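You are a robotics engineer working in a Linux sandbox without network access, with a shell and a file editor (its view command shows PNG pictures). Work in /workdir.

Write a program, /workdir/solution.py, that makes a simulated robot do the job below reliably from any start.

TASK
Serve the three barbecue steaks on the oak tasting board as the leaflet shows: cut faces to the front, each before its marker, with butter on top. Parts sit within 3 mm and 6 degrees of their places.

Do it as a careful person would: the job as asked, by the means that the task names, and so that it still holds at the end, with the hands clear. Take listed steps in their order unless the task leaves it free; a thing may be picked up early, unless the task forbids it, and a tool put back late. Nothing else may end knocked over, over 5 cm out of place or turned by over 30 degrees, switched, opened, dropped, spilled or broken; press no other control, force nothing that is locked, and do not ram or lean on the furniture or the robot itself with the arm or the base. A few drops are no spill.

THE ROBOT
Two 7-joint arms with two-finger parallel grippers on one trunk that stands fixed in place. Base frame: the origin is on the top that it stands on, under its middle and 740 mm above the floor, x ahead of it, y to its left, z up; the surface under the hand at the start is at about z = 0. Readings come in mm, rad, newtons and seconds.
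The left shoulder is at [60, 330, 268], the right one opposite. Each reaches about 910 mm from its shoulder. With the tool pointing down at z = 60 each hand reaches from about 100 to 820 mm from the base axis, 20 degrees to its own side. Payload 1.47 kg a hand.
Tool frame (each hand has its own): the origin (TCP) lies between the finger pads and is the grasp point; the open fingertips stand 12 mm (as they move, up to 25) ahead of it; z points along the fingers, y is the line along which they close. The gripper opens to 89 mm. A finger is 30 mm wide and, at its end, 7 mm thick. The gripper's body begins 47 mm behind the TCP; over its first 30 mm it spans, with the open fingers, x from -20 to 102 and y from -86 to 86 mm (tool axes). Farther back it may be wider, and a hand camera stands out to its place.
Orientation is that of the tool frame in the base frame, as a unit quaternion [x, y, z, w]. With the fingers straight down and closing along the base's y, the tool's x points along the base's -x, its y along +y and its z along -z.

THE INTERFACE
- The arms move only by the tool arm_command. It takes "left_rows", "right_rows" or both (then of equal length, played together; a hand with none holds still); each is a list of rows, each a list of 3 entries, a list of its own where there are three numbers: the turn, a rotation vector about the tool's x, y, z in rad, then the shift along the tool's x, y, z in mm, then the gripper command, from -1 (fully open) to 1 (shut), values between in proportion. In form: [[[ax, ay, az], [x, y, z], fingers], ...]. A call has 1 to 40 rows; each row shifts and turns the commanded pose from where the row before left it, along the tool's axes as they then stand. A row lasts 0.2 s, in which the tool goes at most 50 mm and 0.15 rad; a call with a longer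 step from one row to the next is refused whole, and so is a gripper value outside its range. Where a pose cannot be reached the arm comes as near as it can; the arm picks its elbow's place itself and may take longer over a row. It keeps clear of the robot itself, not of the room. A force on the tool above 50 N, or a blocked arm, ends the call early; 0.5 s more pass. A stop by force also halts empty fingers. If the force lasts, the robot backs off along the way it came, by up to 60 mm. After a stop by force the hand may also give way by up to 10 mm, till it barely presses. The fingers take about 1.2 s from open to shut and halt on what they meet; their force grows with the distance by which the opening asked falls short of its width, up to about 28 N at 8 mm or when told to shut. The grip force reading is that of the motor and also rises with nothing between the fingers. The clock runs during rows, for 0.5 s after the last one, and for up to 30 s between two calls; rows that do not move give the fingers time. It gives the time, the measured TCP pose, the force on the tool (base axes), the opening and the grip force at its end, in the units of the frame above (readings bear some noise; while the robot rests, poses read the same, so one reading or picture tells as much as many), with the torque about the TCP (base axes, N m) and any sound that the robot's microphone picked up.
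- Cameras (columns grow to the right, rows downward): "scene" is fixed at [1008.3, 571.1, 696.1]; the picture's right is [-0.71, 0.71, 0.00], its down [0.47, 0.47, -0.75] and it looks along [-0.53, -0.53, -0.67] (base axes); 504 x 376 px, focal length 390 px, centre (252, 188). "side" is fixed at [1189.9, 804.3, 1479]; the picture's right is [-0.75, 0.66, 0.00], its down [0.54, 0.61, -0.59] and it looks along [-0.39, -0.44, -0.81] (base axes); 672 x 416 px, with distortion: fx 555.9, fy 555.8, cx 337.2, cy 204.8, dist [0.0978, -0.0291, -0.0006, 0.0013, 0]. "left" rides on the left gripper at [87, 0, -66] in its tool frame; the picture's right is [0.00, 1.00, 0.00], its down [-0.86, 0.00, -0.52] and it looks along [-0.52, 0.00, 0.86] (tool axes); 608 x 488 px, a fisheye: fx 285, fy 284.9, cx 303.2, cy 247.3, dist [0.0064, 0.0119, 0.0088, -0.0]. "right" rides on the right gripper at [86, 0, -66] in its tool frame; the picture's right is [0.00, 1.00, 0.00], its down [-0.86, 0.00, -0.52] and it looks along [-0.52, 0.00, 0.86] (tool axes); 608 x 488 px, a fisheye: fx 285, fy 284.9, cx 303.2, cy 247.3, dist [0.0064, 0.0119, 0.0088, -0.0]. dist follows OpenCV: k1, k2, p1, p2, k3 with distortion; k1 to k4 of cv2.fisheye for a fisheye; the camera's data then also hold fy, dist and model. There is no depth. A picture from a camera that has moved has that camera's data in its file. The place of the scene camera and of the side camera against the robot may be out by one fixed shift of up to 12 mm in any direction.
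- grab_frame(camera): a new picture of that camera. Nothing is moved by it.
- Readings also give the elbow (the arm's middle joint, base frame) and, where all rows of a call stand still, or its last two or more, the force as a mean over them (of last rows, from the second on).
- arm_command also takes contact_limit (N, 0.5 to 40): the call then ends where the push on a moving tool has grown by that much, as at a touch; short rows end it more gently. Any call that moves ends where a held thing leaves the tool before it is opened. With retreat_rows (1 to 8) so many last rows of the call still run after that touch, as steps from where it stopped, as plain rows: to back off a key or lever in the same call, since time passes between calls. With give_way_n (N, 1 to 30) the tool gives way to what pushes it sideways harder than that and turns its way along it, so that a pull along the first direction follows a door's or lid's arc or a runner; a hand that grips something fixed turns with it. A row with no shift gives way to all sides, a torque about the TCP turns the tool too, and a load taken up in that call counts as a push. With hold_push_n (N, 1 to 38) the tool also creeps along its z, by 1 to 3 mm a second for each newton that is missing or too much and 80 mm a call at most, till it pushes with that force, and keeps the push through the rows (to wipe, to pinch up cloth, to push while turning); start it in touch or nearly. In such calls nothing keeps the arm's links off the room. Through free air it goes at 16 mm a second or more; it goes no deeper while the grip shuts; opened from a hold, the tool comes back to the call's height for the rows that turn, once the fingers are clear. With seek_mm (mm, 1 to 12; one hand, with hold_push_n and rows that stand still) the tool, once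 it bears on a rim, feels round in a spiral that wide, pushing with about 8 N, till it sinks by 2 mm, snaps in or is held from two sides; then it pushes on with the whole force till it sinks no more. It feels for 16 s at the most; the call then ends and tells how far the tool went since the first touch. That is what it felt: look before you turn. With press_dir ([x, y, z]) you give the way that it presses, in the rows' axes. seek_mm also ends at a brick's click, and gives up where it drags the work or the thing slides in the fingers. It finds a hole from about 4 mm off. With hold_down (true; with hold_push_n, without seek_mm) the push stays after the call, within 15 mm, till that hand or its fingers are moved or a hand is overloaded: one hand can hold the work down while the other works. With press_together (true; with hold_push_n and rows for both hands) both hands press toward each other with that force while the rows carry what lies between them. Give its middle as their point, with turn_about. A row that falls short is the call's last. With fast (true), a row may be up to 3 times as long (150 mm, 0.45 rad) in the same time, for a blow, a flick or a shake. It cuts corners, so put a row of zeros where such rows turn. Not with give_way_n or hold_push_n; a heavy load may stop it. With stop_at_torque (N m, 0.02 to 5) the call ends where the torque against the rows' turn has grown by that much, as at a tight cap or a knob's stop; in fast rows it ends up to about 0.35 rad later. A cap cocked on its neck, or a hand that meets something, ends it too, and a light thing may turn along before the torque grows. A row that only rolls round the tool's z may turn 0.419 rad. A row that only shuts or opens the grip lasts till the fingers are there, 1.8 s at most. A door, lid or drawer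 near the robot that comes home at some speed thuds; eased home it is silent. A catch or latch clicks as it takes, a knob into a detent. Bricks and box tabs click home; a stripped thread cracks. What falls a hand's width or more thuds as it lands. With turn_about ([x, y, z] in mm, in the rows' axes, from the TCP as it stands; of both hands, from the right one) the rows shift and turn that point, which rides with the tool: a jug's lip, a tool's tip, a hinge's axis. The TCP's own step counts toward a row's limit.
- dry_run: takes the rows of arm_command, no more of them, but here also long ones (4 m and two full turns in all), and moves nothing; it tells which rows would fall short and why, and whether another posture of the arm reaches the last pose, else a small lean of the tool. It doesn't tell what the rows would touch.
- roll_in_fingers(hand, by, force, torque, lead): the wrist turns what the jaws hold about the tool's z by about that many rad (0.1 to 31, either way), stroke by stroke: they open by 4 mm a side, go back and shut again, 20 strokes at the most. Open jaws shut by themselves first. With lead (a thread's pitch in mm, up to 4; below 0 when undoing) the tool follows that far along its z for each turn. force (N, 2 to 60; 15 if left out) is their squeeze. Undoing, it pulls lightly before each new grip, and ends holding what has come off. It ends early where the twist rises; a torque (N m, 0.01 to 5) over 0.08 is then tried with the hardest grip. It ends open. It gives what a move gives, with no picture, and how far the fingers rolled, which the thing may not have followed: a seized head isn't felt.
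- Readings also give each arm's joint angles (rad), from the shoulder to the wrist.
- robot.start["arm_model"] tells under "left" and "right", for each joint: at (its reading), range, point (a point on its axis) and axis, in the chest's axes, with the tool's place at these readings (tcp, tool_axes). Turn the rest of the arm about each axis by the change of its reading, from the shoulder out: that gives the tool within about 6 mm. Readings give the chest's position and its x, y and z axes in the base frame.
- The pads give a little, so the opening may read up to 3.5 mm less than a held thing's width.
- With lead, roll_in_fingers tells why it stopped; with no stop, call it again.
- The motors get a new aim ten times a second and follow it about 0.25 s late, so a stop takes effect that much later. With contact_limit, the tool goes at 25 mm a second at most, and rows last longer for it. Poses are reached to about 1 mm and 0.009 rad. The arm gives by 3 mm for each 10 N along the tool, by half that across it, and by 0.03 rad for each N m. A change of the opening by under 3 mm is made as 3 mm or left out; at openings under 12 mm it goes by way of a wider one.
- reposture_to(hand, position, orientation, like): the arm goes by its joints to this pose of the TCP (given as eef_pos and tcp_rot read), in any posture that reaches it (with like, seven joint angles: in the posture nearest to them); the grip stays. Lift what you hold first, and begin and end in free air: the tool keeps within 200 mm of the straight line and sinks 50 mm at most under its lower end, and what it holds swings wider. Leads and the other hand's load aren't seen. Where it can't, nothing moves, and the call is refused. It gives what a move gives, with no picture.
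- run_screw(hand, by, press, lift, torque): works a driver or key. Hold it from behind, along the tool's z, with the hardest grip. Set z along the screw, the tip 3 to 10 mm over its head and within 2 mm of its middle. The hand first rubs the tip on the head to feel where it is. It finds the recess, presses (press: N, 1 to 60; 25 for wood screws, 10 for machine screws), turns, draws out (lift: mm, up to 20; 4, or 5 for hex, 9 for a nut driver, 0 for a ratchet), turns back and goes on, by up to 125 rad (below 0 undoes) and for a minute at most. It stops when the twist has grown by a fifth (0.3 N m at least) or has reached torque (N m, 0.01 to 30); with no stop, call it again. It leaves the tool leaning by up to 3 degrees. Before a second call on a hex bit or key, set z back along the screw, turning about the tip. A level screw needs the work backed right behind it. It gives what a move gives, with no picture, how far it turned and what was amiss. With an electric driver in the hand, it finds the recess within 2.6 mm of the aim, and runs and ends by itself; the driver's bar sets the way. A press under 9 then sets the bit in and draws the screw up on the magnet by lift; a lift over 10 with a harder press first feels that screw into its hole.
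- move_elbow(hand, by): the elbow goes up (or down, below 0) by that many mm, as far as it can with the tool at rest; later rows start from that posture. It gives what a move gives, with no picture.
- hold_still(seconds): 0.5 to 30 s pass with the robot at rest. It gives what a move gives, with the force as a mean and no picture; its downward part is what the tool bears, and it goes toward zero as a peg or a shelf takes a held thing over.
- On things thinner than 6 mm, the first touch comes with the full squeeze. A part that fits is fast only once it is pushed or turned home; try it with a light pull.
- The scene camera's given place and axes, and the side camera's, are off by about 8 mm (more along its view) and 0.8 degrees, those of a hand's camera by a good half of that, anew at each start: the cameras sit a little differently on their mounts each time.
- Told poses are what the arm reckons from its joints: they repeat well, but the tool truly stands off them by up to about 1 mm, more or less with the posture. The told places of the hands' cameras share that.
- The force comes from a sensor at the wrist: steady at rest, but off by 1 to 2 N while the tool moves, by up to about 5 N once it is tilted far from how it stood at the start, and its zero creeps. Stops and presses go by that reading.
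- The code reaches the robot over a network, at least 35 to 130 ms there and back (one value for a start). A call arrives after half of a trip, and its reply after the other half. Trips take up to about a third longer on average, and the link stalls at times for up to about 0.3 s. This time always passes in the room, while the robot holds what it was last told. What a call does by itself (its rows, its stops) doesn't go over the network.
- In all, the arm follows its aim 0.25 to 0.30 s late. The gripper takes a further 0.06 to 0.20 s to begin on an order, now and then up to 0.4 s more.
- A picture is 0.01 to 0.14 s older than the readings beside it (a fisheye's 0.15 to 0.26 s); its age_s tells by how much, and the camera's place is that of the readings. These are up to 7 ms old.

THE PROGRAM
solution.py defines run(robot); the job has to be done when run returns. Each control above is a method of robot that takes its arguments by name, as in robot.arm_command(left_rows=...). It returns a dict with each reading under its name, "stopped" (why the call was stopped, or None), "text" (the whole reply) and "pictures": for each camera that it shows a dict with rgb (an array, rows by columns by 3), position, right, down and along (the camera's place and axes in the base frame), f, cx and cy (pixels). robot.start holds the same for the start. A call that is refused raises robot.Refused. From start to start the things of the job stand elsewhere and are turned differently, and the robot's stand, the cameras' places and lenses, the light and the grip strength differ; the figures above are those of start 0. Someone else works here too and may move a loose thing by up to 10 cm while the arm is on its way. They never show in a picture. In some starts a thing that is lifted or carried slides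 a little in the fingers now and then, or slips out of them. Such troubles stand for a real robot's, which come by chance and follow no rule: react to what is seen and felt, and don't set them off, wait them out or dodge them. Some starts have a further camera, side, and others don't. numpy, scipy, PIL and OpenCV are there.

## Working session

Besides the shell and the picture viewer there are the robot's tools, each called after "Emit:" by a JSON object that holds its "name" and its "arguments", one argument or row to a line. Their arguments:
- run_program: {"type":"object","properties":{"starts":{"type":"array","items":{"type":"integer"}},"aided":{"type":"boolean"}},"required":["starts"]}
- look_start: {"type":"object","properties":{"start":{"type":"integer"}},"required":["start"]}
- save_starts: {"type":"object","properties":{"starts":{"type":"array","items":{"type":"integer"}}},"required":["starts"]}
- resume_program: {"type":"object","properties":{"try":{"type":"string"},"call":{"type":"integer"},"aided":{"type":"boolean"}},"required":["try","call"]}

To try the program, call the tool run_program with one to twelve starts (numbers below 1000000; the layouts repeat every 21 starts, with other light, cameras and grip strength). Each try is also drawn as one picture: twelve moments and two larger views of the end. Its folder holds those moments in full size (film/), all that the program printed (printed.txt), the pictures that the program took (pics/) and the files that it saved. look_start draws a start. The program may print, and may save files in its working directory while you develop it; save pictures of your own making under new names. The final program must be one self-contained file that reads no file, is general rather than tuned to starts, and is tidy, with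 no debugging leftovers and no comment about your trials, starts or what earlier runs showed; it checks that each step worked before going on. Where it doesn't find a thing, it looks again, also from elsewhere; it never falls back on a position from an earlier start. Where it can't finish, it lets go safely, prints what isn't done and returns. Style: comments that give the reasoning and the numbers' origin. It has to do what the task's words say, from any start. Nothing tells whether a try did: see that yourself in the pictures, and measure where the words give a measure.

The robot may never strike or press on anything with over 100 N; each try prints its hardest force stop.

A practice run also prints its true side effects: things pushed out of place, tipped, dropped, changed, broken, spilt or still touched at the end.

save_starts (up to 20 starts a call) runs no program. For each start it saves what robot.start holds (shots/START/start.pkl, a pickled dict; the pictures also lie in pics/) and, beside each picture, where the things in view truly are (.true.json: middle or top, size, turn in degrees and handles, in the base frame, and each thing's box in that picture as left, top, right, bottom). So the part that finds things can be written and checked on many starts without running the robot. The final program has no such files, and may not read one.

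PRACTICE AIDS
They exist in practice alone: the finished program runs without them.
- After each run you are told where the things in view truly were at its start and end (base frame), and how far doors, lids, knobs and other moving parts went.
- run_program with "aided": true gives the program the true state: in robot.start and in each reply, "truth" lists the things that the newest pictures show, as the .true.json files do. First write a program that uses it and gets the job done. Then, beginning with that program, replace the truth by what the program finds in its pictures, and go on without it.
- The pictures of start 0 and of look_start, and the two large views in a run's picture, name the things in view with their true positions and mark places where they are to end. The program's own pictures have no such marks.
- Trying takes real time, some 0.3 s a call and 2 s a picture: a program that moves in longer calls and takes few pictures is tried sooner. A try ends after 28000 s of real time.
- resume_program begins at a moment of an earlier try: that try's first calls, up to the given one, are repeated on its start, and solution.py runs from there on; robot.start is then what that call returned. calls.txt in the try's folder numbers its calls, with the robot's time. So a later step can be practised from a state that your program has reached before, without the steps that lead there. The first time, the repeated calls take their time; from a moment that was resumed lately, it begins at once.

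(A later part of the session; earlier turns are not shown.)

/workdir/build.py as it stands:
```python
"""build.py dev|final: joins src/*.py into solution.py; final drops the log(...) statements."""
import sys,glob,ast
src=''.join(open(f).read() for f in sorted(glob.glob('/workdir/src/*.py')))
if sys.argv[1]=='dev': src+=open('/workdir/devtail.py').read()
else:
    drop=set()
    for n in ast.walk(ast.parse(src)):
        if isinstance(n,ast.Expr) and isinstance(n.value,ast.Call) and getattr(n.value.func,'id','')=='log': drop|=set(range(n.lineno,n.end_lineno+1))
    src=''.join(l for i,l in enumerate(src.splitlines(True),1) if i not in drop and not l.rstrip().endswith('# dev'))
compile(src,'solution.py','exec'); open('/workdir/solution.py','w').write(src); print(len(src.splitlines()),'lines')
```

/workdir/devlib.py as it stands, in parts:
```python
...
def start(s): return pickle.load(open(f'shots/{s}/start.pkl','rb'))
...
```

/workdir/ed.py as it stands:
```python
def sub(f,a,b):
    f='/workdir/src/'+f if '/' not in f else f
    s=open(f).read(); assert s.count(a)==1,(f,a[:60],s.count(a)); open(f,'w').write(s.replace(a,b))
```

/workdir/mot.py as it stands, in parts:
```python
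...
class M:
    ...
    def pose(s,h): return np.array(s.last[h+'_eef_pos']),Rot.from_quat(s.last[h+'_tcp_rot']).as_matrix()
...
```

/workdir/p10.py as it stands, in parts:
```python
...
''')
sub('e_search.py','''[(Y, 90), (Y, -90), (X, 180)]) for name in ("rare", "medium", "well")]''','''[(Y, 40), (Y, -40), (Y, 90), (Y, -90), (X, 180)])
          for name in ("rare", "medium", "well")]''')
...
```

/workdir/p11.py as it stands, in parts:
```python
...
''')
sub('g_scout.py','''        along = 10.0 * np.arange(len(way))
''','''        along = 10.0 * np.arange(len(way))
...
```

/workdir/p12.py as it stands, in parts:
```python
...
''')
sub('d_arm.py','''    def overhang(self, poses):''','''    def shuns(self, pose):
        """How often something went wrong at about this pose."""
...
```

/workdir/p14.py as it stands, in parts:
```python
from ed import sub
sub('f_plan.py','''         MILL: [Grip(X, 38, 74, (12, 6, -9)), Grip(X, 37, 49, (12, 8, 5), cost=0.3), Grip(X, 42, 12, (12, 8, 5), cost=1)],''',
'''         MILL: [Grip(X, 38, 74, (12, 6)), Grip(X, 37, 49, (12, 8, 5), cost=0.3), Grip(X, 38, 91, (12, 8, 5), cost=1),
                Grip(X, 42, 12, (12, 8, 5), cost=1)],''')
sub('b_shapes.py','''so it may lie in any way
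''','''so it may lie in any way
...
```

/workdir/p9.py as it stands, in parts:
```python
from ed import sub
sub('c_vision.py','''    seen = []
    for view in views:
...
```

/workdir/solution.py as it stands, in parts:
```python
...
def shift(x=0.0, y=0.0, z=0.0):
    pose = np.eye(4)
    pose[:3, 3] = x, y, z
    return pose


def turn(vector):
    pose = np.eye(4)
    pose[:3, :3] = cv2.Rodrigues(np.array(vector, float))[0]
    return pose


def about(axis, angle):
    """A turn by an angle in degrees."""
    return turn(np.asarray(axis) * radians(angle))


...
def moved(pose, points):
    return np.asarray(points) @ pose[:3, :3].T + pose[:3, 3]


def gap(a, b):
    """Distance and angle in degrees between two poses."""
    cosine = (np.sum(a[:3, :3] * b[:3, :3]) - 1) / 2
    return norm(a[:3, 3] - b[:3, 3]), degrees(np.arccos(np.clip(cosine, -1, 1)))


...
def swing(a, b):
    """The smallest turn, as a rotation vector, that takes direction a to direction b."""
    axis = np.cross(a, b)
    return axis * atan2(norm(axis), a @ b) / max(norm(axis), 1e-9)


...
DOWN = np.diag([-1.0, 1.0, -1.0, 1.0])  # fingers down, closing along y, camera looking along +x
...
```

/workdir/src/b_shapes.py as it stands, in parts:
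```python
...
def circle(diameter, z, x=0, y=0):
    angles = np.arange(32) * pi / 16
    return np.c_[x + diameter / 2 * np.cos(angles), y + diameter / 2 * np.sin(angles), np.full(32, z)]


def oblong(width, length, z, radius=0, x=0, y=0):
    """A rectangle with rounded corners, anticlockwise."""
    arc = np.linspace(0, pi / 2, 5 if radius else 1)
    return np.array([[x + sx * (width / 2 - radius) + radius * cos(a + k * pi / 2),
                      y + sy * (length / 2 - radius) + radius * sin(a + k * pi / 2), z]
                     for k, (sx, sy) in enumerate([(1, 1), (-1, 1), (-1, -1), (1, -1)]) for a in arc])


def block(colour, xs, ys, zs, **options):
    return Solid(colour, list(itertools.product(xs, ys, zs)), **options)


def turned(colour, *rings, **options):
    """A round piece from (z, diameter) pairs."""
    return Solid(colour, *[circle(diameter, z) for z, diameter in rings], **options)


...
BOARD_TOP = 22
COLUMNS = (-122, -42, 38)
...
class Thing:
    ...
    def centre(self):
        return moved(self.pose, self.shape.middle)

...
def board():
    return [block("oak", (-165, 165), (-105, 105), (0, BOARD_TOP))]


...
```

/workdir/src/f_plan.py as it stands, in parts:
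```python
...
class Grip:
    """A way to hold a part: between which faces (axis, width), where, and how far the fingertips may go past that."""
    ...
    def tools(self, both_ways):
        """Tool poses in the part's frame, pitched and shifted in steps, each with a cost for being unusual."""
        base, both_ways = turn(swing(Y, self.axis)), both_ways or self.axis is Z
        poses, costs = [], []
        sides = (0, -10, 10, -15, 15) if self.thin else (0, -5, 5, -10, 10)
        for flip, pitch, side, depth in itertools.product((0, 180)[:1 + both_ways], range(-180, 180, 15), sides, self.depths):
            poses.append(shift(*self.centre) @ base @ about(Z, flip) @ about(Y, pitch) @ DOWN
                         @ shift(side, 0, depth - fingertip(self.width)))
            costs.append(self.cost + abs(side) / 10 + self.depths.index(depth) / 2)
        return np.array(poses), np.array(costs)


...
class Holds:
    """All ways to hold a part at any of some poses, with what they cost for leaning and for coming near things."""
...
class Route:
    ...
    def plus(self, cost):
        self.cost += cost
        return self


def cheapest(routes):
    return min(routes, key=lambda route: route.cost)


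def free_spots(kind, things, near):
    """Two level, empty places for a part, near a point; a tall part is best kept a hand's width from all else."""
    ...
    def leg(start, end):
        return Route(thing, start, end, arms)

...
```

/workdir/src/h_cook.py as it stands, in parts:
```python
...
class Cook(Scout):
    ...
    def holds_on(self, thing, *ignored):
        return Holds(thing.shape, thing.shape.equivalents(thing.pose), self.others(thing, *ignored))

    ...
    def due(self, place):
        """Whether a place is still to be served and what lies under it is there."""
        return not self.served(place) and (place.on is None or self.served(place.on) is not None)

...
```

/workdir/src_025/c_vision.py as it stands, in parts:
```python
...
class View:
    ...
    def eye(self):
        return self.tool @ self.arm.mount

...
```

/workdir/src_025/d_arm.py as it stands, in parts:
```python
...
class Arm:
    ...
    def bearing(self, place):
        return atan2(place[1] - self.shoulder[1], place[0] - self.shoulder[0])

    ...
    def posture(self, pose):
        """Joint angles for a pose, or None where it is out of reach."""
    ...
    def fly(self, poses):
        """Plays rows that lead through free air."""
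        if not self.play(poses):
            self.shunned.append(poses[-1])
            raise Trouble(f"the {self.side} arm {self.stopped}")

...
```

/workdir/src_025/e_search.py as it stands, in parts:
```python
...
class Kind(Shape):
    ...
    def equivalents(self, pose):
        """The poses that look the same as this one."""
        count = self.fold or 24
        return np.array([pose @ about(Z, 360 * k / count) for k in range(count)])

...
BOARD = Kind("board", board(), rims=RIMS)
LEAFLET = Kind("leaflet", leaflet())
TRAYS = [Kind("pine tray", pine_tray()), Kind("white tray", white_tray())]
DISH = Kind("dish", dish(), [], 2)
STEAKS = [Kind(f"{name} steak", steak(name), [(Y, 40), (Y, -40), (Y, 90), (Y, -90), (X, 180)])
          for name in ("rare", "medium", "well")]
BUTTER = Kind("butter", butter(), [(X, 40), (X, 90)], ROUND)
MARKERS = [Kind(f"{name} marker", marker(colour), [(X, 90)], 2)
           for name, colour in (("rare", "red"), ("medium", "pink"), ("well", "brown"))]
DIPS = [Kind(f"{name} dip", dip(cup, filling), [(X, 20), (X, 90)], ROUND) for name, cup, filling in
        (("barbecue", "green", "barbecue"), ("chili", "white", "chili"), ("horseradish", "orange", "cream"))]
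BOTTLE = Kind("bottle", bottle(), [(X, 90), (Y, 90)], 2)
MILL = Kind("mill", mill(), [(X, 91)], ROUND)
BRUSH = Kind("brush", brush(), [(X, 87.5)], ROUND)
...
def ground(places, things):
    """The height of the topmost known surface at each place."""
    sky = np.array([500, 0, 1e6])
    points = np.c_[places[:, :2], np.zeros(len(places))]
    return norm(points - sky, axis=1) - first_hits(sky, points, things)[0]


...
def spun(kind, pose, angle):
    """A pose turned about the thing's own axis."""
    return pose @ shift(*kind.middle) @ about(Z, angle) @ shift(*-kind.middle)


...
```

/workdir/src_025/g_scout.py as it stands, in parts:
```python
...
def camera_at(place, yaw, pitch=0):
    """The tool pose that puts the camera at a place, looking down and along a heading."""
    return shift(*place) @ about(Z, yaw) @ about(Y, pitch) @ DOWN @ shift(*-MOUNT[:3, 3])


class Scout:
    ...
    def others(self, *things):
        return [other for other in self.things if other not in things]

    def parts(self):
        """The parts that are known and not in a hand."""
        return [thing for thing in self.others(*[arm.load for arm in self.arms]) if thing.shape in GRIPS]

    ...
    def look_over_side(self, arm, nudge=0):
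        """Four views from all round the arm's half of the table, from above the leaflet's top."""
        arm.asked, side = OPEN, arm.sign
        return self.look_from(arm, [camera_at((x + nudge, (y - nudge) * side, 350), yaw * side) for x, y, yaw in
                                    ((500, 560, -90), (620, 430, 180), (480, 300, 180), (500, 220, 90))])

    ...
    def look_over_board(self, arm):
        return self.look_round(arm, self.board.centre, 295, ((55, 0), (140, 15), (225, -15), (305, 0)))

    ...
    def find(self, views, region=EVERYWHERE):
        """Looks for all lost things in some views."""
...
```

```bash
cd /workdir && cat src/h_cook.py; cat devtail.py
```

```text
# ---------------------------------------------------------------- the job

class Place:
    """Where a part belongs on the board, the height of the rim that it has to pass, and what it lies on."""

    def __init__(self, kind, x, y, z, rim=BOARD_TOP, on=None):
        self.kind, self.pose, self.rim, self.on = kind, shift(x, y, z), rim, on
        # The task allows 3 mm and 6 degrees. Part of that is kept for the error of seeing, less where a pocket
        # leaves the part under a mm of play anyway.
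        self.limits = (2.2, 4.5) if on else (2.6, 5.2)


def leaflet_places():
    """The leaflet's steps in their order. Its columns run from rare to well done, each with a marker behind
    and a dip in front; the butter sits in the middle of the steak's top, 5 mm behind that of the dish."""
    dishes = [Place(DISH, x, 12, 15) for x in COLUMNS]
    steaks = [Place(kind, x, 12, 20, 33, on) for kind, x, on in zip(STEAKS, COLUMNS, dishes)]
    butter = [Place(BUTTER, x, 17, 48.5, 48.5, on) for x, on in zip(COLUMNS, steaks)]
    markers = [Place(kind, x, 86, 6) for kind, x in zip(MARKERS, COLUMNS)]
    dips = [Place(kind, x, -74, 14) for kind, x in zip(DIPS, COLUMNS)]
    tools = [Place(BOTTLE, 124, 72, 8), Place(MILL, 124, 0, 8), Place(BRUSH, 124, -68, 0)]
    return dishes + steaks + butter + markers + dips + tools


class Cook(Scout):
    """Serves the places one by one."""

    def __init__(self, robot):
        super().__init__(robot, leaflet_places())
        self.troubles = Trouble, robot.Refused

    def nearest(self, place, within):
        """The part of the right kind that is so near to a place, or None."""
        goal = self.board.pose @ place.pose
        offs = {thing: place.kind.off(thing.pose, goal)[0] for thing in self.parts() if thing.shape is place.kind}
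        return min((thing for thing in offs if offs[thing] < within), key=offs.get, default=None)

    def served(self, place):
        """The part that was seen to sit in a place, or None."""
        thing = self.board and self.nearest(place, place.limits[0])
        square = thing and place.kind.off(thing.pose, self.board.pose @ place.pose)[1] < place.limits[1]
        return thing if square and thing.checked else None

    # ------------------------------------------------------------ choosing what to move

    def burden(self, thing, *ignored):
        """The topmost part that lies on a thing or in its room, or None."""
        points = moved(thing.pose, (thing.shape.skin - thing.shape.middle) * 0.85 + thing.shape.middle)
        above = [other for other in self.parts() if other not in (thing, *ignored) and other.centre[2] > thing.pose[2, 3]
                 and np.any(ground(points, [other]) > points[:, 2] + 2)]
        return max(above, key=lambda other: other.centre[2], default=None)

    def holds_on(self, thing, *ignored):
        return Holds(thing.shape, thing.shape.equivalents(thing.pose), self.others(thing, *ignored))

    def aside(self, thing):
        """A route that clears a part out of the way, or first what lies on it."""
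        thing = self.burden(thing) or thing
        return detour(thing, self.holds_on(thing), self.others(thing), self.arms)

    def plan(self, place, favourite=None):
        """The next move toward serving a place: straight there if that is easy, else whatever is best."""
        kind, goal = place.kind, self.board.pose @ place.pose
        there, taken = self.nearest(place, 15), [self.nearest(other, 15) for other in self.places]
        spare = [there] if there else [thing for thing in self.parts() if thing.shape is kind and thing not in taken]
        if not spare:
            raise Stuck(f"no {kind.name} was found")
        beneath = [self.served(below) for below in (place.on, place.on and place.on.on) if below]
        stray = self.burden(Thing(kind.name, kind, goal), there, *beneath)
        if stray:
            return self.aside(stray)
        direct, options = [], []
        for thing in spare:
            burden = self.burden(thing, *beneath)
            if burden:
                direct.append(self.aside(burden).plus(4))
            else:
                picks, goals = self.holds_on(thing), Holds(kind, kind.equivalents(goal), self.others(thing), lean_cost=1)
                direct.append(Route(thing, picks, goals, self.arms, place).plus(-1.5 * (thing is favourite)))
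                options.append((thing, picks, goals))
        if cheapest(direct).cost < 6:
            return cheapest(direct)
        routes = direct
        for thing, picks, goals in options:
            routes.append(detour(thing, picks, self.others(thing), self.arms, goals, goal))
            # The bottle and the mill stand firmly anywhere, so they may make room for the hand; so may what fell.
            for other in self.parts():
                near = min(norm(other.centre - thing.centre), norm(other.centre - goal[:3, 3])) < 250
                if near and (other.shape in (BOTTLE, MILL) or other.fallen) and other not in (thing, *taken):
                    rest = self.others(thing, other)
                    freed = self.holds_on(thing, other), Holds(kind, kind.equivalents(goal), rest, lean_cost=1)
                    then = Route(thing, *freed, self.arms).cost
                    if then == np.inf:
                        then = detour(thing, freed[0], rest, self.arms, freed[1], goal).cost
                    routes.append(self.aside(other).plus(then + REGRIP))
        return cheapest(routes)

    # ------------------------------------------------------------ handling

    def pick(self, route):
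        """Takes a part that the hand is already over."""
        arm, grip, thing, tool = route.arm, route.grip, route.thing, route.start @ route.tool
        self.cross(arm, shift(z=arm.aim[2, 3] - tool[2, 3]) @ tool, fine=True)
        arm.trim(tool, np.zeros(3), 0.5)
        thing.checked, thing.fumbles = False, thing.fumbles + 1
        if not arm.feel(arm.pose[2, 3] - tool[2, 3], 4, 5) and arm.pose[2, 3] > tool[2, 3] + 1.5:
            arm.rise(40)
            arm.shunned.append(tool)
            raise Trouble(f"the fingers met something on their way to the {thing.name}")
        arm.trim(tool, np.zeros(3), 0.4)
        # An edge of 4 mm leaves no room for errors in height, so the fingertips feel for what it lies on. They
        # reach a mm farther as they close.
        if grip.thin and not arm.feel(5, 2, 0.6):
            log("touched", z=arm.pose[2, 3] - tool[2, 3], force=arm.force)
            arm.glide(shift(z=1) @ arm.aim, 5)
        arm.grip(grip.shut)
        log("grip", thing=thing, miss=(inv(tool) @ arm.pose)[:3, 3], opening=arm.opening, squeeze=arm.squeeze, force=arm.force)
        if not grip.holds(arm.opening):
            self.let_go(arm, grip)
            arm.shunned.append(tool)
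            raise Trouble(f"the fingers did not close on the {thing.name}")
        # The jaws have centred the part and turned its faces square to them.
        held = inv(arm.pose) @ route.start
        held = turn(swing(held[:3, :3] @ route.tool[:3, 1], Y)) @ held
        held[1, 3] -= moved(held, grip.centre)[1]
        arm.load, arm.held = thing, held

    @staticmethod
    def let_go(arm, grip):
        arm.load = None
        arm.grip(grip.wide)
        arm.rise(20)

    def sight(self, arm, grip, view, sideways):
        """Sees how far the part has slid along the jaws. It slides downward, so it can only be off sideways if it
        was turned over or pushed meanwhile; one view tells that less surely, and it has to fit clearly better."""
        thing, others = arm.load, self.others(arm.load)
        frame = arm.pose @ shift(*moved(arm.held, grip.centre))
        frame = frame @ turn(Y * atan2(-frame[2, 0], -frame[2, 2]))  # z as nearly downward as the jaws allow

        def fitted(x, z, play, reaches, belief):
            guess = Thing(thing.name, thing.shape, frame @ shift(x, 0, z) @ inv(frame) @ thing.pose)
            return belief * fit(guess, [view], others, (play, 0.01, 4, 0.01, 0.01, 0.01), reaches, frame), guess.pose

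        guesses = [fitted(0, 0, 0.01, (2.5, 2), 1)]
        guesses += [fitted(0, z, 0.01, (5, 3, 2), 0.9) for z in np.arange(2, self.slack(arm), 3)]
        if sideways:
            guesses += [fitted(x, z, 4, (8, 5, 3, 2), 0.75) for x in range(-12, 13, 6) for z in (0, 6, 12)]
        best = int(np.argmax([share for share, _ in guesses]))
        log("sight", thing=thing, marks=[guesses[0][0], guesses[best][0]], slid=(inv(frame) @ guesses[best][1] @ inv(thing.pose) @ frame)[:3, 3],
            sideways=sideways, held=arm.held, views=[view])
        thing.pose = guesses[best][1]
        arm.held = inv(arm.pose) @ thing.pose

    def lower(self, arm, grip, goal, depth):
        """Lowers the held part to its goal, which lies so deep under a rim; gives the height that it is short of it."""
        def left():
            if not grip.holds(arm.opening):
                raise Trouble("the fingers have lost their hold")
            return arm.load.pose[2, 3] - goal[2, 3]

        tool = goal @ inv(arm.held)
        self.cross(arm, shift(z=max(left(), depth + 5)) @ tool, fine=True)
        if not arm.feel(left() - depth - 5, 4, 4) and left() > depth + 7:
            return left()
        arm.trim(tool, arm.held[:3, 3], 0.25)
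        log("lower", miss=(arm.load.pose[:3, 3] - goal[:3, 3]), depth=depth)
        # Soft food is brought to its height and no farther; anything else till it is felt to rest.
        arm.feel(left() + (0 if grip.soft else 10), 3, 1.5)
        log("felt", left=left(), force=arm.force, stopped=bool(arm.stopped))
        # Feeling round would turn a marker that is held by its edges; it is tapped down beside its slot instead.
        for aside in (1.1, -1.1, 2.2, -2.2, 3.3, -3.3, 4.4, -4.4):
            if depth and grip.thin and left() > depth - 2:
                arm.rise(3)
                there = shift(*aside * goal[:3, 1] + (arm.aim[2, 3] - tool[2, 3]) * Z) @ tool
                arm.glide(there, 5)
                arm.trim(there, arm.held[:3, 3], 0.25)
                arm.feel(left() + 5, 2, 1)
                log("tapped", aside=aside, left=left(), force=arm.force)
        if depth and not grip.soft:
            # A firm push lets the rounded foot find its way; it stays under what would slide the board.
            if left() > 2:
                arm.feel(left() + 3, 7, 1)
                log("pressed", left=left(), force=arm.force, stopped=bool(arm.stopped))
            if depth / 2 < left() < depth + 3 and not grip.thin:
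                arm.bear_down([arm.aim] * 3, 6, seek_mm=4)
                log("sought", left=left(), force=arm.force, off=arm.load.pose[:3, 3] - goal[:3, 3])
        return left()

    def put(self, route, local, sideways):
        """Carries the held part to the route's goal, given in the board's frame if it is a place, and lets go."""
        arm, grip, thing, place = route.arm, route.grip, route.thing, route.place
        depth = place.rim - place.pose[2, 3] if place else 0

        def goal():
            return self.board.pose @ local if place else route.goal

        for _ in range(3):
            # From a little way back, the part's foot is not seen against the rim that it has to enter.
            tool, height = goal() @ inv(arm.held), depth + max(15, self.slack(arm))
            hover = shift(*height * Z - 15 * unit(tool[:3, 0] * [1, 1, 0])) @ tool
            if not arm.reaches(hover) or self.obstacles(arm).room(hover[None], self.outline(arm), 8)[0] < 5:
                hover = shift(z=height + 10) @ tool
            view = self.look(arm, hover)
            if not grip.holds(arm.opening):
                raise Trouble("the fingers have lost their hold")
            before = arm.held
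            self.sight(arm, grip, view, sideways)
            if (not place or self.see_board(arm, [view])) and gap(before, arm.held)[0] < 8:
                break
        # On a free spot, an early touch only shows a slide that the camera missed.
        if self.lower(arm, grip, goal(), depth) > (max(depth / 2, 3.5) if place else 15):
            raise Trouble(f"the {thing.name} did not go down to its place")
        tool = arm.aim
        thing.pose, thing.fallen, thing.fumbles = goal(), False, 0
        self.let_go(arm, grip)
        return tool

    def carry(self, route):
        """Brings the part that was just taken to its goal; failing that, it is set down where it came from."""
        arm, grip, thing = route.arm, route.grip, route.thing
        local, grasped = inv(self.board.pose) @ route.goal, arm.held
        turned_over = lean(route.goal @ inv(route.start)) > 45
        for attempt in range(5):
            try:
                arm.rise(20)
                if attempt < 3 and grip.holds(arm.opening):
                    arm.held = grasped  # a slide that was seen wrongly must not spoil the next attempt
                    return self.put(route, local, (turned_over, False, True)[attempt])
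                self.move(arm, shift(z=60) @ route.start @ inv(arm.held))
                break
            except self.troubles as trouble:
                log("trouble", text=str(trouble), opening=arm.opening, thing=thing)
                arm.note(arm.robot.hold_still(seconds=0.5))
                if arm.opening < grip.shut + 0.6:
                    self.lose(thing)
                    self.let_go(arm, grip)
                    raise Trouble(f"the {thing.name} slipped out of the fingers") from trouble
                print(trouble)
        arm.feel(moved(thing.pose, thing.shape.corners)[:, 2].min(), 3, 3)
        self.let_go(arm, grip)
        arm.shunned.append(route.goal @ route.tool)
        raise Trouble(f"the {thing.name} was set down again")

    def straighten(self, route, tool):
        """A marker may tip against the side of its slot as it is let go; pinching it once more stands it up."""
        arm, grip, thing = route.arm, route.grip, route.thing
        arm.asked, thing.checked = grip.wide + 4, False
        self.move(arm, shift(z=45) @ tool)
        arm.trim(tool, np.zeros(3), 0.5)
        if arm.feel(45, 4, 5):
            arm.trim(tool, np.zeros(3), 0.3)
            arm.grip(grip.shut)
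            thing.pose = self.board.pose @ route.place.pose
        self.let_go(arm, grip)

    def slide_out(self, thing):
        """The last resort for a part that has come to lie where no grip gets at it; False if it is no use either."""
        low = np.ptp(moved(thing.pose, thing.shape.corners)[:, 2]) < 60
        loose = lean(thing.pose) > 60 or thing.fallen and thing.shape not in DIPS
        way = low and loose and way_out(thing, self.others(thing), self.arms)
        if not way:
            return False
        arm, tool, step = way
        arm.asked, thing.checked, thing.fumbles = 0, False, 0
        arm.shunned.append(tool)
        self.move(arm, shift(z=30) @ tool)
        if not arm.feel(45, 2, 2):
            # The pads cling to a part better than the table does, if they press a good deal harder than it weighs.
            arm.bear_down(arm.paced([arm.aim, shift(*step) @ arm.aim], 4), 4 if GRIPS[thing.shape][0].soft else 8)
            thing.pose = shift(*step) @ thing.pose
        log("slid", thing=thing, tool=tool, step=step, now=arm.pose, force=arm.force)
        arm.rise(30)
        return True

    def step(self, place, last_turn):
        """One move toward serving a place: look closely, plan again with what was seen, take, put and check."""
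        doubtful = self.nearest(place, 15)
        if doubtful and not doubtful.checked:
            return self.examine_from_round(doubtful)
        route, seen = self.plan(place), None
        for looks in range(5):
            if route.cost == np.inf:
                if not route.thing.checked:
                    return self.examine_from_round(route.thing)
                if last_turn and self.slide_out(route.thing):
                    return None
                raise Stuck(f"there is no way to move the {route.thing.name}")
            arm, thing, tool = route.arm, route.thing, route.start @ route.tool
            log("route", thing=thing, cost=route.cost, arm=arm.side, tool=tool, to=route.goal @ route.tool, width=route.grip.width, direct=bool(route.place))
            if seen and seen[:3] == (arm, thing, route.grip) and np.all(np.less(gap(seen[3], tool), (12, 35))):
                break
            if seen and seen[:2] == (arm, thing) and looks > 1:  # the plan only wavers between equally good grips
                arm.asked = route.grip.wide
                self.move(arm, self.close_poses(arm, thing, tool)[0])
                break
            if thing.shape is BUTTER and lean(thing.pose) > 60 and not thing.checked:
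                self.examine_from_round(thing)
            else:
                arm.asked = route.grip.wide
                self.examine(arm, thing, [self.look(arm, pose) for pose in self.close_poses(arm, thing, tool)[::-1]])
                seen = arm, thing, route.grip, tool
            if self.served(place):
                return None
            route = self.plan(place, thing)
        else:
            raise Trouble(f"the views of the {route.thing.name} do not agree")
        if thing.fumbles > 3 and self.slide_out(thing):
            return None
        self.pick(route)
        tool = self.carry(route)
        for retries in (3, 2, 1, 0):
            self.examine(arm, thing, [self.look(arm, pose) for pose in self.close_poses(arm, thing, tool)])
            slotted = thing.shape in MARKERS and self.nearest(place, 4) is thing and not route.grip.thin
            if not (retries and slotted and lean(thing.pose) > 3):
                return None
            self.straighten(route, tool)

    def due(self, place):
        """Whether a place is still to be served and what lies under it is there."""
        return not self.served(place) and (place.on is None or self.served(place.on) is not None)

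    def serve(self, place, last_turn):
        """Several moves may go to one place, since a part may have to be turned over or something cleared away."""
        sought, troubles = [thing for thing in self.lost if thing.shape is not place.kind], 0
        for _ in range(12):
            if not self.due(place) or troubles > 4:
                return
            try:
                if any(thing not in sought for thing in self.lost):
                    self.look_again()
                    sought = list(self.lost)
                    self.review()  # what fell may have struck something
                else:
                    self.step(place, last_turn)
            except self.troubles as trouble:
                print(trouble)
                log("trouble", text=str(trouble))
                troubles += 5 if isinstance(trouble, Stuck) else 1

    def serve_all(self):
        """Always works on the earliest of the leaflet's steps, which have three places each. A part that is stuck
        may be freed by serving the others of its step, so it gets a second turn after them."""
        failures = dict.fromkeys(self.places, 0)
        for _ in range(3 * len(self.places)):
            waiting = [(k // 3, failures[place], k) for k, place in enumerate(self.places) if self.due(place) and failures[place] < 2]
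            if not waiting:
                return
            place = self.places[min(waiting)[2]]
            self.serve(place, failures[place] > 0)
            failures[place] += self.due(place)

    def work(self):
        try:
            self.survey()
            for _ in range(4):
                if self.lost:
                    self.look_again()
                self.serve_all()
                self.review()
                if all(map(self.served, self.places)):
                    break
        except self.troubles as trouble:
            print(trouble)
        for arm in self.arms:
            try:
                self.cross(arm, arm.home)
            except self.troubles as trouble:
                print(trouble)
        undone = [place.kind.name for place in self.places if not self.served(place)]
        print("Not in place: " + ", ".join(undone) if undone else "All parts are in their places.")


def run(robot):
    Cook(robot).work()


# ---- dev only
import pickle as _pk, time as _tm, traceback as _tb
_DEV = dict(n=0, cook=None, robot=None, t0=_tm.time(), calls=0, sim=0, truth=[])
def _fmt(v):
    if isinstance(v, Thing): return v.name + ('@' + _fmt(v.pose) if v.pose is not None else '')
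    if isinstance(v, np.ndarray) and v.shape == (4, 4): return '(' + _fmt(v[:3, 3]) + _fmt(np.degrees(turn_of(v))) + ')'
    if isinstance(v, np.ndarray): return '[' + ' '.join(f'{x:.1f}' for x in v.ravel()) + ']'
    if isinstance(v, View): return f'#{v.number}'
    if isinstance(v, (list, tuple)): return '[' + ', '.join(map(_fmt, v)) + ']'
    if isinstance(v, (float, np.floating)): return f'{v:.2f}'
    return str(v)
def _state():
    c = _DEV['cook']
    return dict(things=[(t.name, t.pose, t.shape.corners if t.name in ('table', 'cloth') else None) for t in c.things], mounts={a.side: a.mount for a in c.arms})
def _plain(v):
    return (v.name, v.pose) if isinstance(v, Thing) else v.number if isinstance(v, View) else [_plain(x) for x in v] if isinstance(v, (list, tuple)) else v
def log(tag, **kw):
    with open('log.txt', 'a') as f: print(f"{_DEV['calls']} {_DEV['sim']:.0f}s {tag}", *[f'{k}={_fmt(v)}' for k, v in kw.items()], file=f)
    with open('events.pkl', 'ab') as f:
        _pk.dump(dict(tag=tag, call=_DEV['calls'], state=_state(), truth=_DEV['truth'], **{k: _plain(v) for k, v in kw.items()}), f)
class _Rec:
    def __init__(s, r): s.r = r; s.start = r.start; s.Refused = r.Refused
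    def __getattr__(s, name):
        def call(**kw):
            rep = getattr(s.r, name)(**kw); _DEV['calls'] += 1; _DEV['sim'] = rep.get('time_s', _DEV['sim']); _DEV['truth'] = rep.get('truth', _DEV['truth'])
            _DEV['last'] = rep
            with open('calls.pkl', 'ab') as f: _pk.dump((name, kw, {k: v for k, v in rep.items() if k != 'pictures'}), f)
            if rep.get('stopped') and 'contact_limit' not in kw or 'sound' in rep.get('text', '').lower():
                with open('log.txt', 'a') as f: print(_DEV['calls'], 'REPLY', rep.get('stopped'), [l for l in rep['text'].splitlines() if 'sound' in l.lower()], file=f)
            return rep
        return call
_init = View.__init__
def _vinit(s, picture, arm):
    _init(s, picture, arm); s.number = _DEV['n']; _DEV['n'] += 1
    p = {k: v for k, v in picture.items() if k != 'rgb'}
    with open('views.pkl', 'ab') as f: _pk.dump(dict(p, png=cv2.imencode('.png', s.rgb)[1], tool=arm.pose, side=arm.side, opening=arm.opening, call=_DEV['calls'], state=_state(), truth=_DEV['truth']), f)
View.__init__ = _vinit
_cinit = Cook.__init__
def _ci(s, robot): _DEV['cook'] = s; _cinit(s, robot)
Cook.__init__ = _ci
_run = run
def run(robot):
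    _pk.dump({k: v for k, v in robot.start.items() if k != 'pictures'}, open('start.pkl', 'wb'))
    try: _run(_Rec(robot))
    except Exception: print('\n'.join(l[:140] for l in _tb.format_exc().splitlines() if '^^' not in l and '~~' not in l)[-900:])
    print(f"real {_tm.time() - _DEV['t0']:.0f}s cpu {_tm.process_time():.0f}s sim {_DEV['sim']:.0f}s calls {_DEV['calls']} pics {_DEV['n']}")
import os as _os, json as _js
if _os.path.exists('/workdir/drop.json'):
    _J = _js.load(open('/workdir/drop.json')); _todo = list(_J['drop']); _rng = np.random.default_rng(int(_tm.time() * 1000) % 99999)
    _lp = leaflet_places
    def _serve(s, place, _old=Cook.serve):
        if any(w in place.kind.name.split() for w in _J['only']): _old(s, place)
    def _served(s, place, _old=Cook.served):
        return _old(s, place) if any(w in place.kind.name.split() for w in _J['only']) else True
    if _J["only"]: Cook.served = _served
    def _travel(s, up, across, down, _old=Arm.travel):
        if s.load and s.load.name in _todo and len(across) > 4:
            _todo.remove(s.load.name); s.fly(up + across[:int(len(across) * _rng.uniform(*_J['at']))]); w = s.asked
            if _J.get('tilt'):
                c = shift(*s.load.centre); ax = s.load.pose[:3, 1] if 'steak' in s.load.name else unit(_rng.normal(size=3) * [1, 1, 0]); a = _rng.uniform(*_J['tilt'])
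                g = max((shift(z=_J['lift']) @ c @ about(ax, k * a) @ inv(c) @ s.aim for k in (1, -1)), key=lambda g: s.reaches(g) * 1000 + (g @ MOUNT)[2, 3]); s.glide(shift(z=_J['lift']) @ s.aim, 30); s.glide(g, 30)
            s.grip(min(89, s.opening + (40 if _J.get('tilt') else 14))); s.rise(20); s.grip(w); log('inject', thing=s.load); raise Trouble('injected drop')
        _old(s, up, across, down)
    Arm.travel = _travel
    _sl = list(_J.get('slide', []))
    def _pick(s, route, _old=Cook.pick):
        if route.thing.name in _sl and (lean(route.thing.pose) > 60 or route.thing.fallen):
            _sl.remove(route.thing.name); s.slide_out(route.thing); raise Trouble('injected slide')
        _old(s, route)
    Cook.pick = _pick
```

```bash
cd /workdir && python build.py final && awk 'length>120 {print FILENAME":"FNR": "length}' solution.py | wc -l && awk 'length>120 {print FNR": "$0}' solution.py; python -m pyflakes solution.py 2>&1 | head; cat ed.py; cat ck.py
```

```text
1999 lines
25
293:     return [turned("bristle", (97, 14.7), (114, 22), (125.5, 22.3), (129, 16.8)), turned("white", (83, 14.7), (97, 14.7)),
321: RIMS = [rim for x in COLUMNS for rim in (oblong(59.6, 93.6, BOARD_TOP, 0, x, 12), oblong(25.3, 5.3, BOARD_TOP, 0, x, 86),
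389:     return [block("pine", (-119.4, 119.4), (-149.5, 149.5), (0, 8.8)), block("pine", (-110, 110), (103.3, 126.7), (8.8, 25))]
441:         return ((pixels > 5) & (pixels < self.size - [6, 68])).all(-1) & (norm(pixels - self.centre, axis=-1) < 1.05 * self.focal[0])
511:         size = facing[pose, point] / distance ** 3 * (distance < view.depth[cells] + 8) * (shape.spacing * view.focal[0]) ** 2
649: UPPER_ARM = np.array([(along, share * min(72, 115 - 0.39 * along)) for along in range(0, 291, 14) for share in (0, 0.5, 1)])
773:         expected = self.sign * (self.posture(end)[6] - self.joints[6]) + self.bearing(end[:3, 3]) - self.bearing(start[:3, 3])
777:         return np.array([shift(*start[:3, 3] + s * way) @ turn(tilts[0] + s * tip) @ turn(Z * (yaws[0] + s * spin)) @ DOWN
821:         self.fly([shift(z=z) @ self.aim for z in (1, 3, 7, *range(13, ceil(height), 10)) if z < height] + [shift(z=height) @ self.aim])
887:         return [about(X, tilt) @ about(Z, roll) for tilt in (45, 90, 135) for roll in rolls] + [np.eye(4), about(X, 180)]
918: FAMILIES = [[BOARD], [LEAFLET], TRAYS[:1], TRAYS[1:], [DISH], STEAKS, [BUTTER], [BOTTLE], [MILL], [BRUSH], DIPS, MARKERS]
1046:                 rests = ground(thing.centre[None], known) > -1 and (large or moved(thing.pose, kind.corners)[:, 2].min() > -6)
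1161:         placed = np.float32(points) @ np.float32(poses[:, :3, :3].transpose(0, 2, 1)) + np.float32(poses[:, None, :3, 3])
1169:         return np.vstack([np.linspace(a, b, ceil(norm(a - b) / spacing) + 1) for solid in solids for a, b in solid.edges])
1195:         for flip, pitch, side, depth in itertools.product((0, 180)[:1 + both_ways], range(-180, 180, 15), sides, self.depths):
1212:          **{kind: [Grip(Y, 4, 42, (14, 6, -1)), Grip(Y, 4, 12, (4,), cost=2), Grip(X, 46, 52, (8, 0), cost=2, thin=True),
1331:         spots += [spot for spot in free_spots(kind, others, target[:3, 3]) if all(norm(spot - old) > 100 for old in spots)]
1349:                     onward = cheapest([leg(lying, goals)] + [leg(lying, landing).plus(finish + 0.5) for landing in upright])
1496:             poses.append(camera_at(place + [-back * cos(heading), -back * sin(heading), height], degrees(heading), pitch))
1532:         return [(self.board.pose @ place.pose @ rock, not place.on) for place in self.places if place.kind is kind for rock in leans]
1565:             self.find([view for arm in self.arms for view in self.look_over_side(arm, nudge) + self.look_over_board(arm)])
1578:             seen.pose = min((spun(BOARD, found[0].pose, angle) for angle in (0, 180)), key=lambda pose: gap(pose, self.board.pose)[1])
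1686:         above = [other for other in self.parts() if other not in (thing, *ignored) and other.centre[2] > thing.pose[2, 3]
1715:                 picks, goals = self.holds_on(thing), Holds(kind, kind.equivalents(goal), self.others(thing), lean_cost=1)
1970:             waiting = [(k // 3, failures[place], k) for k, place in enumerate(self.places) if self.due(place) and failures[place] < 2]
python3.13: No module named pyflakes
def sub(f,a,b):
    f='/workdir/src/'+f if '/' not in f else f
    s=open(f).read(); assert s.count(a)==1,(f,a[:60],s.count(a)); open(f,'w').write(s.replace(a,b))
"""ck.py RUN...: worst final errors against the truth (aided runs), and where the board moved"""
from rd import *
P=leaflet_places(); ZC={'dish':24,'steak':34,'butter':55,'marker':38,'dip':30}
for d in sorted(sum([glob.glob(f'runs/{a}*') for a in sys.argv[1:]],[])):
    E=many(d+'/events.pkl'); T=E[-1]['truth']; st=E[-1]['state']['things']; b=[x for x in T if 'board' in x['name']][0]
    seen=[p for n,p,c in st if n=='board'][0]; yaw=degrees(atan2(seen[1,0],seen[0,0])); B=shift(*b['centre'])@about(Z,yaw)@shift(z=-11); out={}
    for p in P[:15]:
        f=p.kind.name.split()[-1]; goal=moved(B,np.r_[p.pose[:2,3],ZC[f]]); t=true_of(T,p.kind.name,goal)
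        if t is None: out[f]=(99,99); continue
        a=abs(degrees(wrapped(radians(t['yaw']-yaw)*max(p.kind.fold,1))))/max(p.kind.fold,1)*(p.kind.fold>0)
        out[f]=np.maximum(out.get(f,(0,0)),(norm(t['centre']-goal),np.hypot(a,t['tilt'])))
    mv=[]; last=None
    for e in E:
        b=[x for x in e['truth'] if 'board' in x['name']]
        if b:
            c=np.array(b[0]['centre'])
            if last is not None and norm(c-last)>1.5: mv.append(f"{e['call']}:{e['tag']}:{norm(c-last):.0f}")
            last=c
    print(d[5:],' '.join(f'{f} {v[0]:.1f}/{v[1]:.0f}' for f,v in out.items()),'board',mv)
```

```bash
cd /workdir && cp -r src src_027 && cat > p15.py <<'EOF'
from ed import sub
f='b_shapes.py'
sub(f,'''    return [turned("bristle", (97, 14.7), (114, 22), (125.5, 22.3), (129, 16.8)), turned("white", (83, 14.7), (97, 14.7)),
            turned("handle", (0, 8.5), (1.8, 11.8), (83, 11.8))]''','''    return [turned("bristle", (97, 14.7), (114, 22), (125.5, 22.3), (129, 16.8)),
            turned("white", (83, 14.7), (97, 14.7)), turned("handle", (0, 8.5), (1.8, 11.8), (83, 11.8))]''')
sub(f,'''RIMS = [rim for x in COLUMNS for rim in (oblong(59.6, 93.6, BOARD_TOP, 0, x, 12), oblong(25.3, 5.3, BOARD_TOP, 0, x, 86),
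                                         circle(37.7, BOARD_TOP, x, -74))]''','''RIMS = [rim for x in COLUMNS for rim in (oblong(59.6, 93.6, BOARD_TOP, 0, x, 12),
                                         oblong(25.3, 5.3, BOARD_TOP, 0, x, 86), circle(37.7, BOARD_TOP, x, -74))]''')
sub(f,'''    return [block("pine", (-119.4, 119.4), (-149.5, 149.5), (0, 8.8)), block("pine", (-110, 110), (103.3, 126.7), (8.8, 25))]''',
'''    return [block("pine", (-119.4, 119.4), (-149.5, 149.5), (0, 8.8)),
            block("pine", (-110, 110), (103.3, 126.7), (8.8, 25))]''')
f='c_vision.py'
sub(f,'''        return ((pixels > 5) & (pixels < self.size - [6, 68])).all(-1) & (norm(pixels - self.centre, axis=-1) < 1.05 * self.focal[0])''',
'''        framed = ((pixels > 5) & (pixels < self.size - [6, 68])).all(-1)
        return framed & (norm(pixels - self.centre, axis=-1) < 1.05 * self.focal[0])''')
sub(f,'''        size = facing[pose, point] / distance ** 3 * (distance < view.depth[cells] + 8) * (shape.spacing * view.focal[0]) ** 2
''','''        visible = distance < view.depth[cells] + 8
        size = facing[pose, point] / distance ** 3 * visible * (shape.spacing * view.focal[0]) ** 2
''')
f='d_arm.py'
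sub(f,'''UPPER_ARM = np.array([(along, share * min(72, 115 - 0.39 * along)) for along in range(0, 291, 14) for share in (0, 0.5, 1)])''',
'''UPPER_ARM = np.array([(along, share * min(72, 115 - 0.39 * along))
                      for along in range(0, 291, 14) for share in (0, 0.5, 1)])''')
sub(f,'''        expected = self.sign * (self.posture(end)[6] - self.joints[6]) + self.bearing(end[:3, 3]) - self.bearing(start[:3, 3])
''','''        sweep = self.bearing(end[:3, 3]) - self.bearing(start[:3, 3])
        expected = self.sign * (self.posture(end)[6] - self.joints[6]) + sweep
''')
sub(f,'''        return np.array([shift(*start[:3, 3] + s * way) @ turn(tilts[0] + s * tip) @ turn(Z * (yaws[0] + s * spin)) @ DOWN
                         for s in np.linspace(0, 1, count)])''','''        return np.array([shift(*start[:3, 3] + s * way) @ turn(tilts[0] + s * tip) @ turn(Z * (yaws[0] + s * spin))
                         for s in np.linspace(0, 1, count)]) @ DOWN''')
sub(f,'''        self.fly([shift(z=z) @ self.aim for z in (1, 3, 7, *range(13, ceil(height), 10)) if z < height] + [shift(z=height) @ self.aim])''',
'''        levels = [z for z in (1, 3, 7, *range(13, ceil(height), 10)) if z < height] + [height]
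        self.fly([shift(z=z) @ self.aim for z in levels])''')
f='e_search.py'
sub(f,'''        return [about(X, tilt) @ about(Z, roll) for tilt in (45, 90, 135) for roll in rolls] + [np.eye(4), about(X, 180)]''',
'''        leaning = [about(X, tilt) @ about(Z, roll) for tilt in (45, 90, 135) for roll in rolls]
        return leaning + [np.eye(4), about(X, 180)]''')
sub(f,'''FAMILIES = [[BOARD], [LEAFLET], TRAYS[:1], TRAYS[1:], [DISH], STEAKS, [BUTTER], [BOTTLE], [MILL], [BRUSH], DIPS, MARKERS]''',
'''FAMILIES = [[BOARD], [LEAFLET], TRAYS[:1], TRAYS[1:], [DISH], STEAKS, [BUTTER], [BOTTLE], [MILL], [BRUSH], DIPS,
            MARKERS]''')
sub(f,'''                rests = ground(thing.centre[None], known) > -1 and (large or moved(thing.pose, kind.corners)[:, 2].min() > -6)
''','''                foot = moved(thing.pose, kind.corners)[:, 2].min()
                rests = ground(thing.centre[None], known) > -1 and (large or foot > -6)
''')
f='f_plan.py'
sub(f,'''        placed = np.float32(points) @ np.float32(poses[:, :3, :3].transpose(0, 2, 1)) + np.float32(poses[:, None, :3, 3])
''','''        poses = np.float32(poses)
        placed = np.float32(points) @ poses[:, :3, :3].transpose(0, 2, 1) + poses[:, None, :3, 3]
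''')
sub(f,'''        return np.vstack([np.linspace(a, b, ceil(norm(a - b) / spacing) + 1) for solid in solids for a, b in solid.edges])''',
'''        return np.vstack([np.linspace(a, b, ceil(norm(a - b) / spacing) + 1)
                          for solid in solids for a, b in solid.edges])''')
sub(f,'''        base, both_ways = turn(swing(Y, self.axis)), both_ways or self.axis is Z
        poses, costs = [], []
''','''        base, poses, costs = turn(swing(Y, self.axis)), [], []
        flips = (0, 180) if both_ways or self.axis is Z else (0,)
''')
sub(f,'''itertools.product((0, 180)[:1 + both_ways], range''','''itertools.product(flips, range''')
sub(f,'''         **{kind: [Grip(Y, 4, 42, (14, 6, -1)), Grip(Y, 4, 12, (4,), cost=2), Grip(X, 46, 52, (8, 0), cost=2, thin=True),
                   Grip(X, 24, 20, (0,), cost=3, thin=True), Grip(X, 24, 7, (0,), cost=4, thin=True),
                   Grip(Z, 64, 32, (0, -3), cost=4, thin=True)] for kind in MARKERS},''','''         **{kind: [Grip(Y, 4, 42, (14, 6, -1)), Grip(Y, 4, 12, (4,), cost=2),
                   Grip(X, 46, 52, (8, 0), cost=2, thin=True), Grip(X, 24, 20, (0,), cost=3, thin=True),
                   Grip(X, 24, 7, (0,), cost=4, thin=True), Grip(Z, 64, 32, (0, -3), cost=4, thin=True)]
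            for kind in MARKERS},''')
sub(f,'''        spots += [spot for spot in free_spots(kind, others, target[:3, 3]) if all(norm(spot - old) > 100 for old in spots)]''',
'''        spots += [spot for spot in free_spots(kind, others, target[:3, 3])
                  if all(norm(spot - old) > 100 for old in spots)]''')
sub(f,'''                    onward = cheapest([leg(lying, goals)] + [leg(lying, landing).plus(finish + 0.5) for landing in upright])''',
'''                    onward = cheapest([leg(lying, goals)]
                                      + [leg(lying, landing).plus(finish + 0.5) for landing in upright])''')
f='g_scout.py'
sub(f,'''            poses.append(camera_at(place + [-back * cos(heading), -back * sin(heading), height], degrees(heading), pitch))''',
'''            eye = place + [-back * cos(heading), -back * sin(heading), height]
            poses.append(camera_at(eye, degrees(heading), pitch))''')
sub(f,'''        return [(self.board.pose @ place.pose @ rock, not place.on) for place in self.places if place.kind is kind for rock in leans]''',
'''        return [(self.board.pose @ place.pose @ rock, not place.on)
                for place in self.places if place.kind is kind for rock in leans]''')
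sub(f,'''            self.find([view for arm in self.arms for view in self.look_over_side(arm, nudge) + self.look_over_board(arm)])''',
'''            self.find([view for arm in self.arms
                       for view in self.look_over_side(arm, nudge) + self.look_over_board(arm)])''')
sub(f,'''            seen.pose = min((spun(BOARD, found[0].pose, angle) for angle in (0, 180)), key=lambda pose: gap(pose, self.board.pose)[1])''',
'''            ways = [spun(BOARD, found[0].pose, angle) for angle in (0, 180)]
            seen.pose = min(ways, key=lambda pose: gap(pose, self.board.pose)[1])''')
f='h_cook.py'
sub(f,'''        above = [other for other in self.parts() if other not in (thing, *ignored) and other.centre[2] > thing.pose[2, 3]
                 and np.any(ground(points, [other]) > points[:, 2] + 2)]''','''        above = [other for other in self.parts() if other not in (thing, *ignored)
                 and other.centre[2] > thing.pose[2, 3] and np.any(ground(points, [other]) > points[:, 2] + 2)]''')
sub(f,'''                picks, goals = self.holds_on(thing), Holds(kind, kind.equivalents(goal), self.others(thing), lean_cost=1)
''','''                picks = self.holds_on(thing)
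                goals = Holds(kind, kind.equivalents(goal), self.others(thing), lean_cost=1)
''')
sub(f,'''            waiting = [(k // 3, failures[place], k) for k, place in enumerate(self.places) if self.due(place) and failures[place] < 2]''',
'''            waiting = [(k // 3, failures[place], k) for k, place in enumerate(self.places)
                       if self.due(place) and failures[place] < 2]''')
EOF
python p15.py && python build.py final && awk 'length>120 {print FNR": "$0}' solution.py
cat > unused.py <<'EOF'
import ast,re,collections
s=open('/workdir/solution.py').read(); t=ast.parse(s)
cnt=collections.Counter(re.findall(r'[A-Za-z_]\w*',re.sub(r'(?s)""".*?"""|#[^\n]*','',s)))
names=set()
for n in ast.walk(t):
    if isinstance(n,(ast.FunctionDef,ast.ClassDef)): names.add(n.name)
    if isinstance(n,ast.alias): names.add((n.asname or n.name).split('.')[0])
    if isinstance(n,ast.Name) and isinstance(n.ctx,ast.Store): names.add(n.id)
    if isinstance(n,ast.Attribute) and isinstance(n.ctx,ast.Store): names.add(n.attr)
    if isinstance(n,ast.arg): names.add(n.arg)
print([n for n in names if cnt[n]<2])
loads={n.attr for n in ast.walk(t) if isinstance(n,ast.Attribute) and isinstance(n.ctx,ast.Load)}
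print('attrs never read',{n.attr for n in ast.walk(t) if isinstance(n,ast.Attribute) and isinstance(n.ctx,ast.Store)}-loads)
for f in ast.walk(t):
    if isinstance(f,ast.FunctionDef):
        st={n.id for n in ast.walk(f) if isinstance(n,ast.Name) and isinstance(n.ctx,ast.Store)}|{a.arg for a in f.args.args}
        ld={n.id for n in ast.walk(f) if isinstance(n,ast.Name) and isinstance(n.ctx,ast.Load)}
        if st-ld-{'_'}: print(f.name,st-ld-{'_'})
EOF
python unused.py; cat mock.py | head -40
```

```text
2019 lines
['run']
attrs never read {'weight', 'style', 'found'}
# kinematic mock: planner + logic on the 21 layouts, vision stubbed
exec(open('/workdir/dv.py').read())
VERB='-v' in sys.argv
def log(tag,**kw):
    if tag=='route': M.last=kw
    if tag=='trouble': print('  TROUBLE',kw['text'])
class Mock:
    class Refused(Exception): pass
    def __init__(s,start):
        s.start=dict(start); s.r={k:v for k,v in start.items() if k!='pictures'}; s.r['stopped']=None
        s.k={h:Arm(s,h) for h in('left','right')}; s.t=0; s.minroom=(1e9,''); s.bad=[]; s.nrep=0; s.j2=0; s.j7=0
    def reply(s):
        for h,a in s.k.items():
            s.r[h+'_eef_pos']=a.pose[:3,3].tolist(); s.r[h+'_tcp_rot']=Rotation.from_matrix(a.pose[:3,:3]).as_quat().tolist(); s.r[h+'_joint angles']=a.joints.tolist(); s.r[h+'_opening']=a.opening
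        return dict(s.r)
    def watch(s,h):
        a=s.k[h]; c=[x for x in s.cook.arms if x.side==h][0]; a.fence=c.fence; r=a.elbow_room(a.joints); s.minroom=min(s.minroom,(r,f'{h} {s.last["thing"].name if s.last else ""} {a.pose[:3,3].round()} q{a.joints.round(2)}'))
        s.j2=min(s.j2,a.joints[1]); s.j7=max(s.j7,abs(a.joints[6]))
        e=gap(a.chain(a.joints)[0],a.pose)
        if e[0]>4 or abs(a.joints[6])>3.03: s.bad.append(f'{h} short {e[0]:.0f} at {a.pose[:3,3].round()} q{a.joints.round(2)}')
    def arm_command(s,left_rows=None,right_rows=None,contact_limit=None,**kw):
        h='left' if left_rows else 'right'; a=s.k[h]; c=[x for x in s.cook.arms if x.side==h][0]; s.r['stopped']=None; rows=left_rows or right_rows; assert len(rows)<=40; a.pose0=a.pose[2,3]
        for t,d,g in rows:
            assert norm(t)<=.15 and norm(d)<=50 and -1<=g<=1,(t,d,g)
            new=a.pose@shift(*d)@turn(t); s.t+=.2
            if contact_limit and c.asked==0 and not c.load and new[2,3]<a.pose0-30: s.r['stopped']='touch'; break
            if contact_limit and c.load and (new@c.held)[2,3]<s.goalz:
                a.pose=shift(z=s.goalz-(new@c.held)[2,3])@new; s.r['stopped']='touch'; break
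            a.pose=new; a.joints=a.drift(a.joints,[a.pose]); s.watch(h); w=(1-g)/2*89; G=s.grip
            a.opening=(G.shut+1.7 if G.soft else G.width) if G and abs(w-G.shut)<.01 else w
        s.t+=.6; return s.reply()
    def hold_still(s,seconds): s.t+=seconds; s.r['stopped']=None; return s.reply()
    def reposture_to(s,hand,position,orientation,like):
        a=s.k[hand]; a.pose=shift(*position); a.pose[:3,:3]=Rotation.from_quat(orientation).as_matrix(); a.joints=a.drift(np.array(like),[a.pose]*3); s.nrep+=1; s.t+=1; return s.reply()
class C(Cook):
    def survey(s):
        for arm in s.arms: arm.reposture(arm.home,arm.posture(arm.home))
        n=[len(s.look_over_side(a)) for a in s.arms]; s.board=[t for t in T if t.name=='board'][0]; s.things=[T[0],s.board]
        for a in s.arms: M.k[a.side].fence=a.fence=moved([t for t in T if t.name=='leaflet'][0].pose,LEAFLET_EDGES)
        s.arms[1].wall=-T[0].shape.low[1]
```

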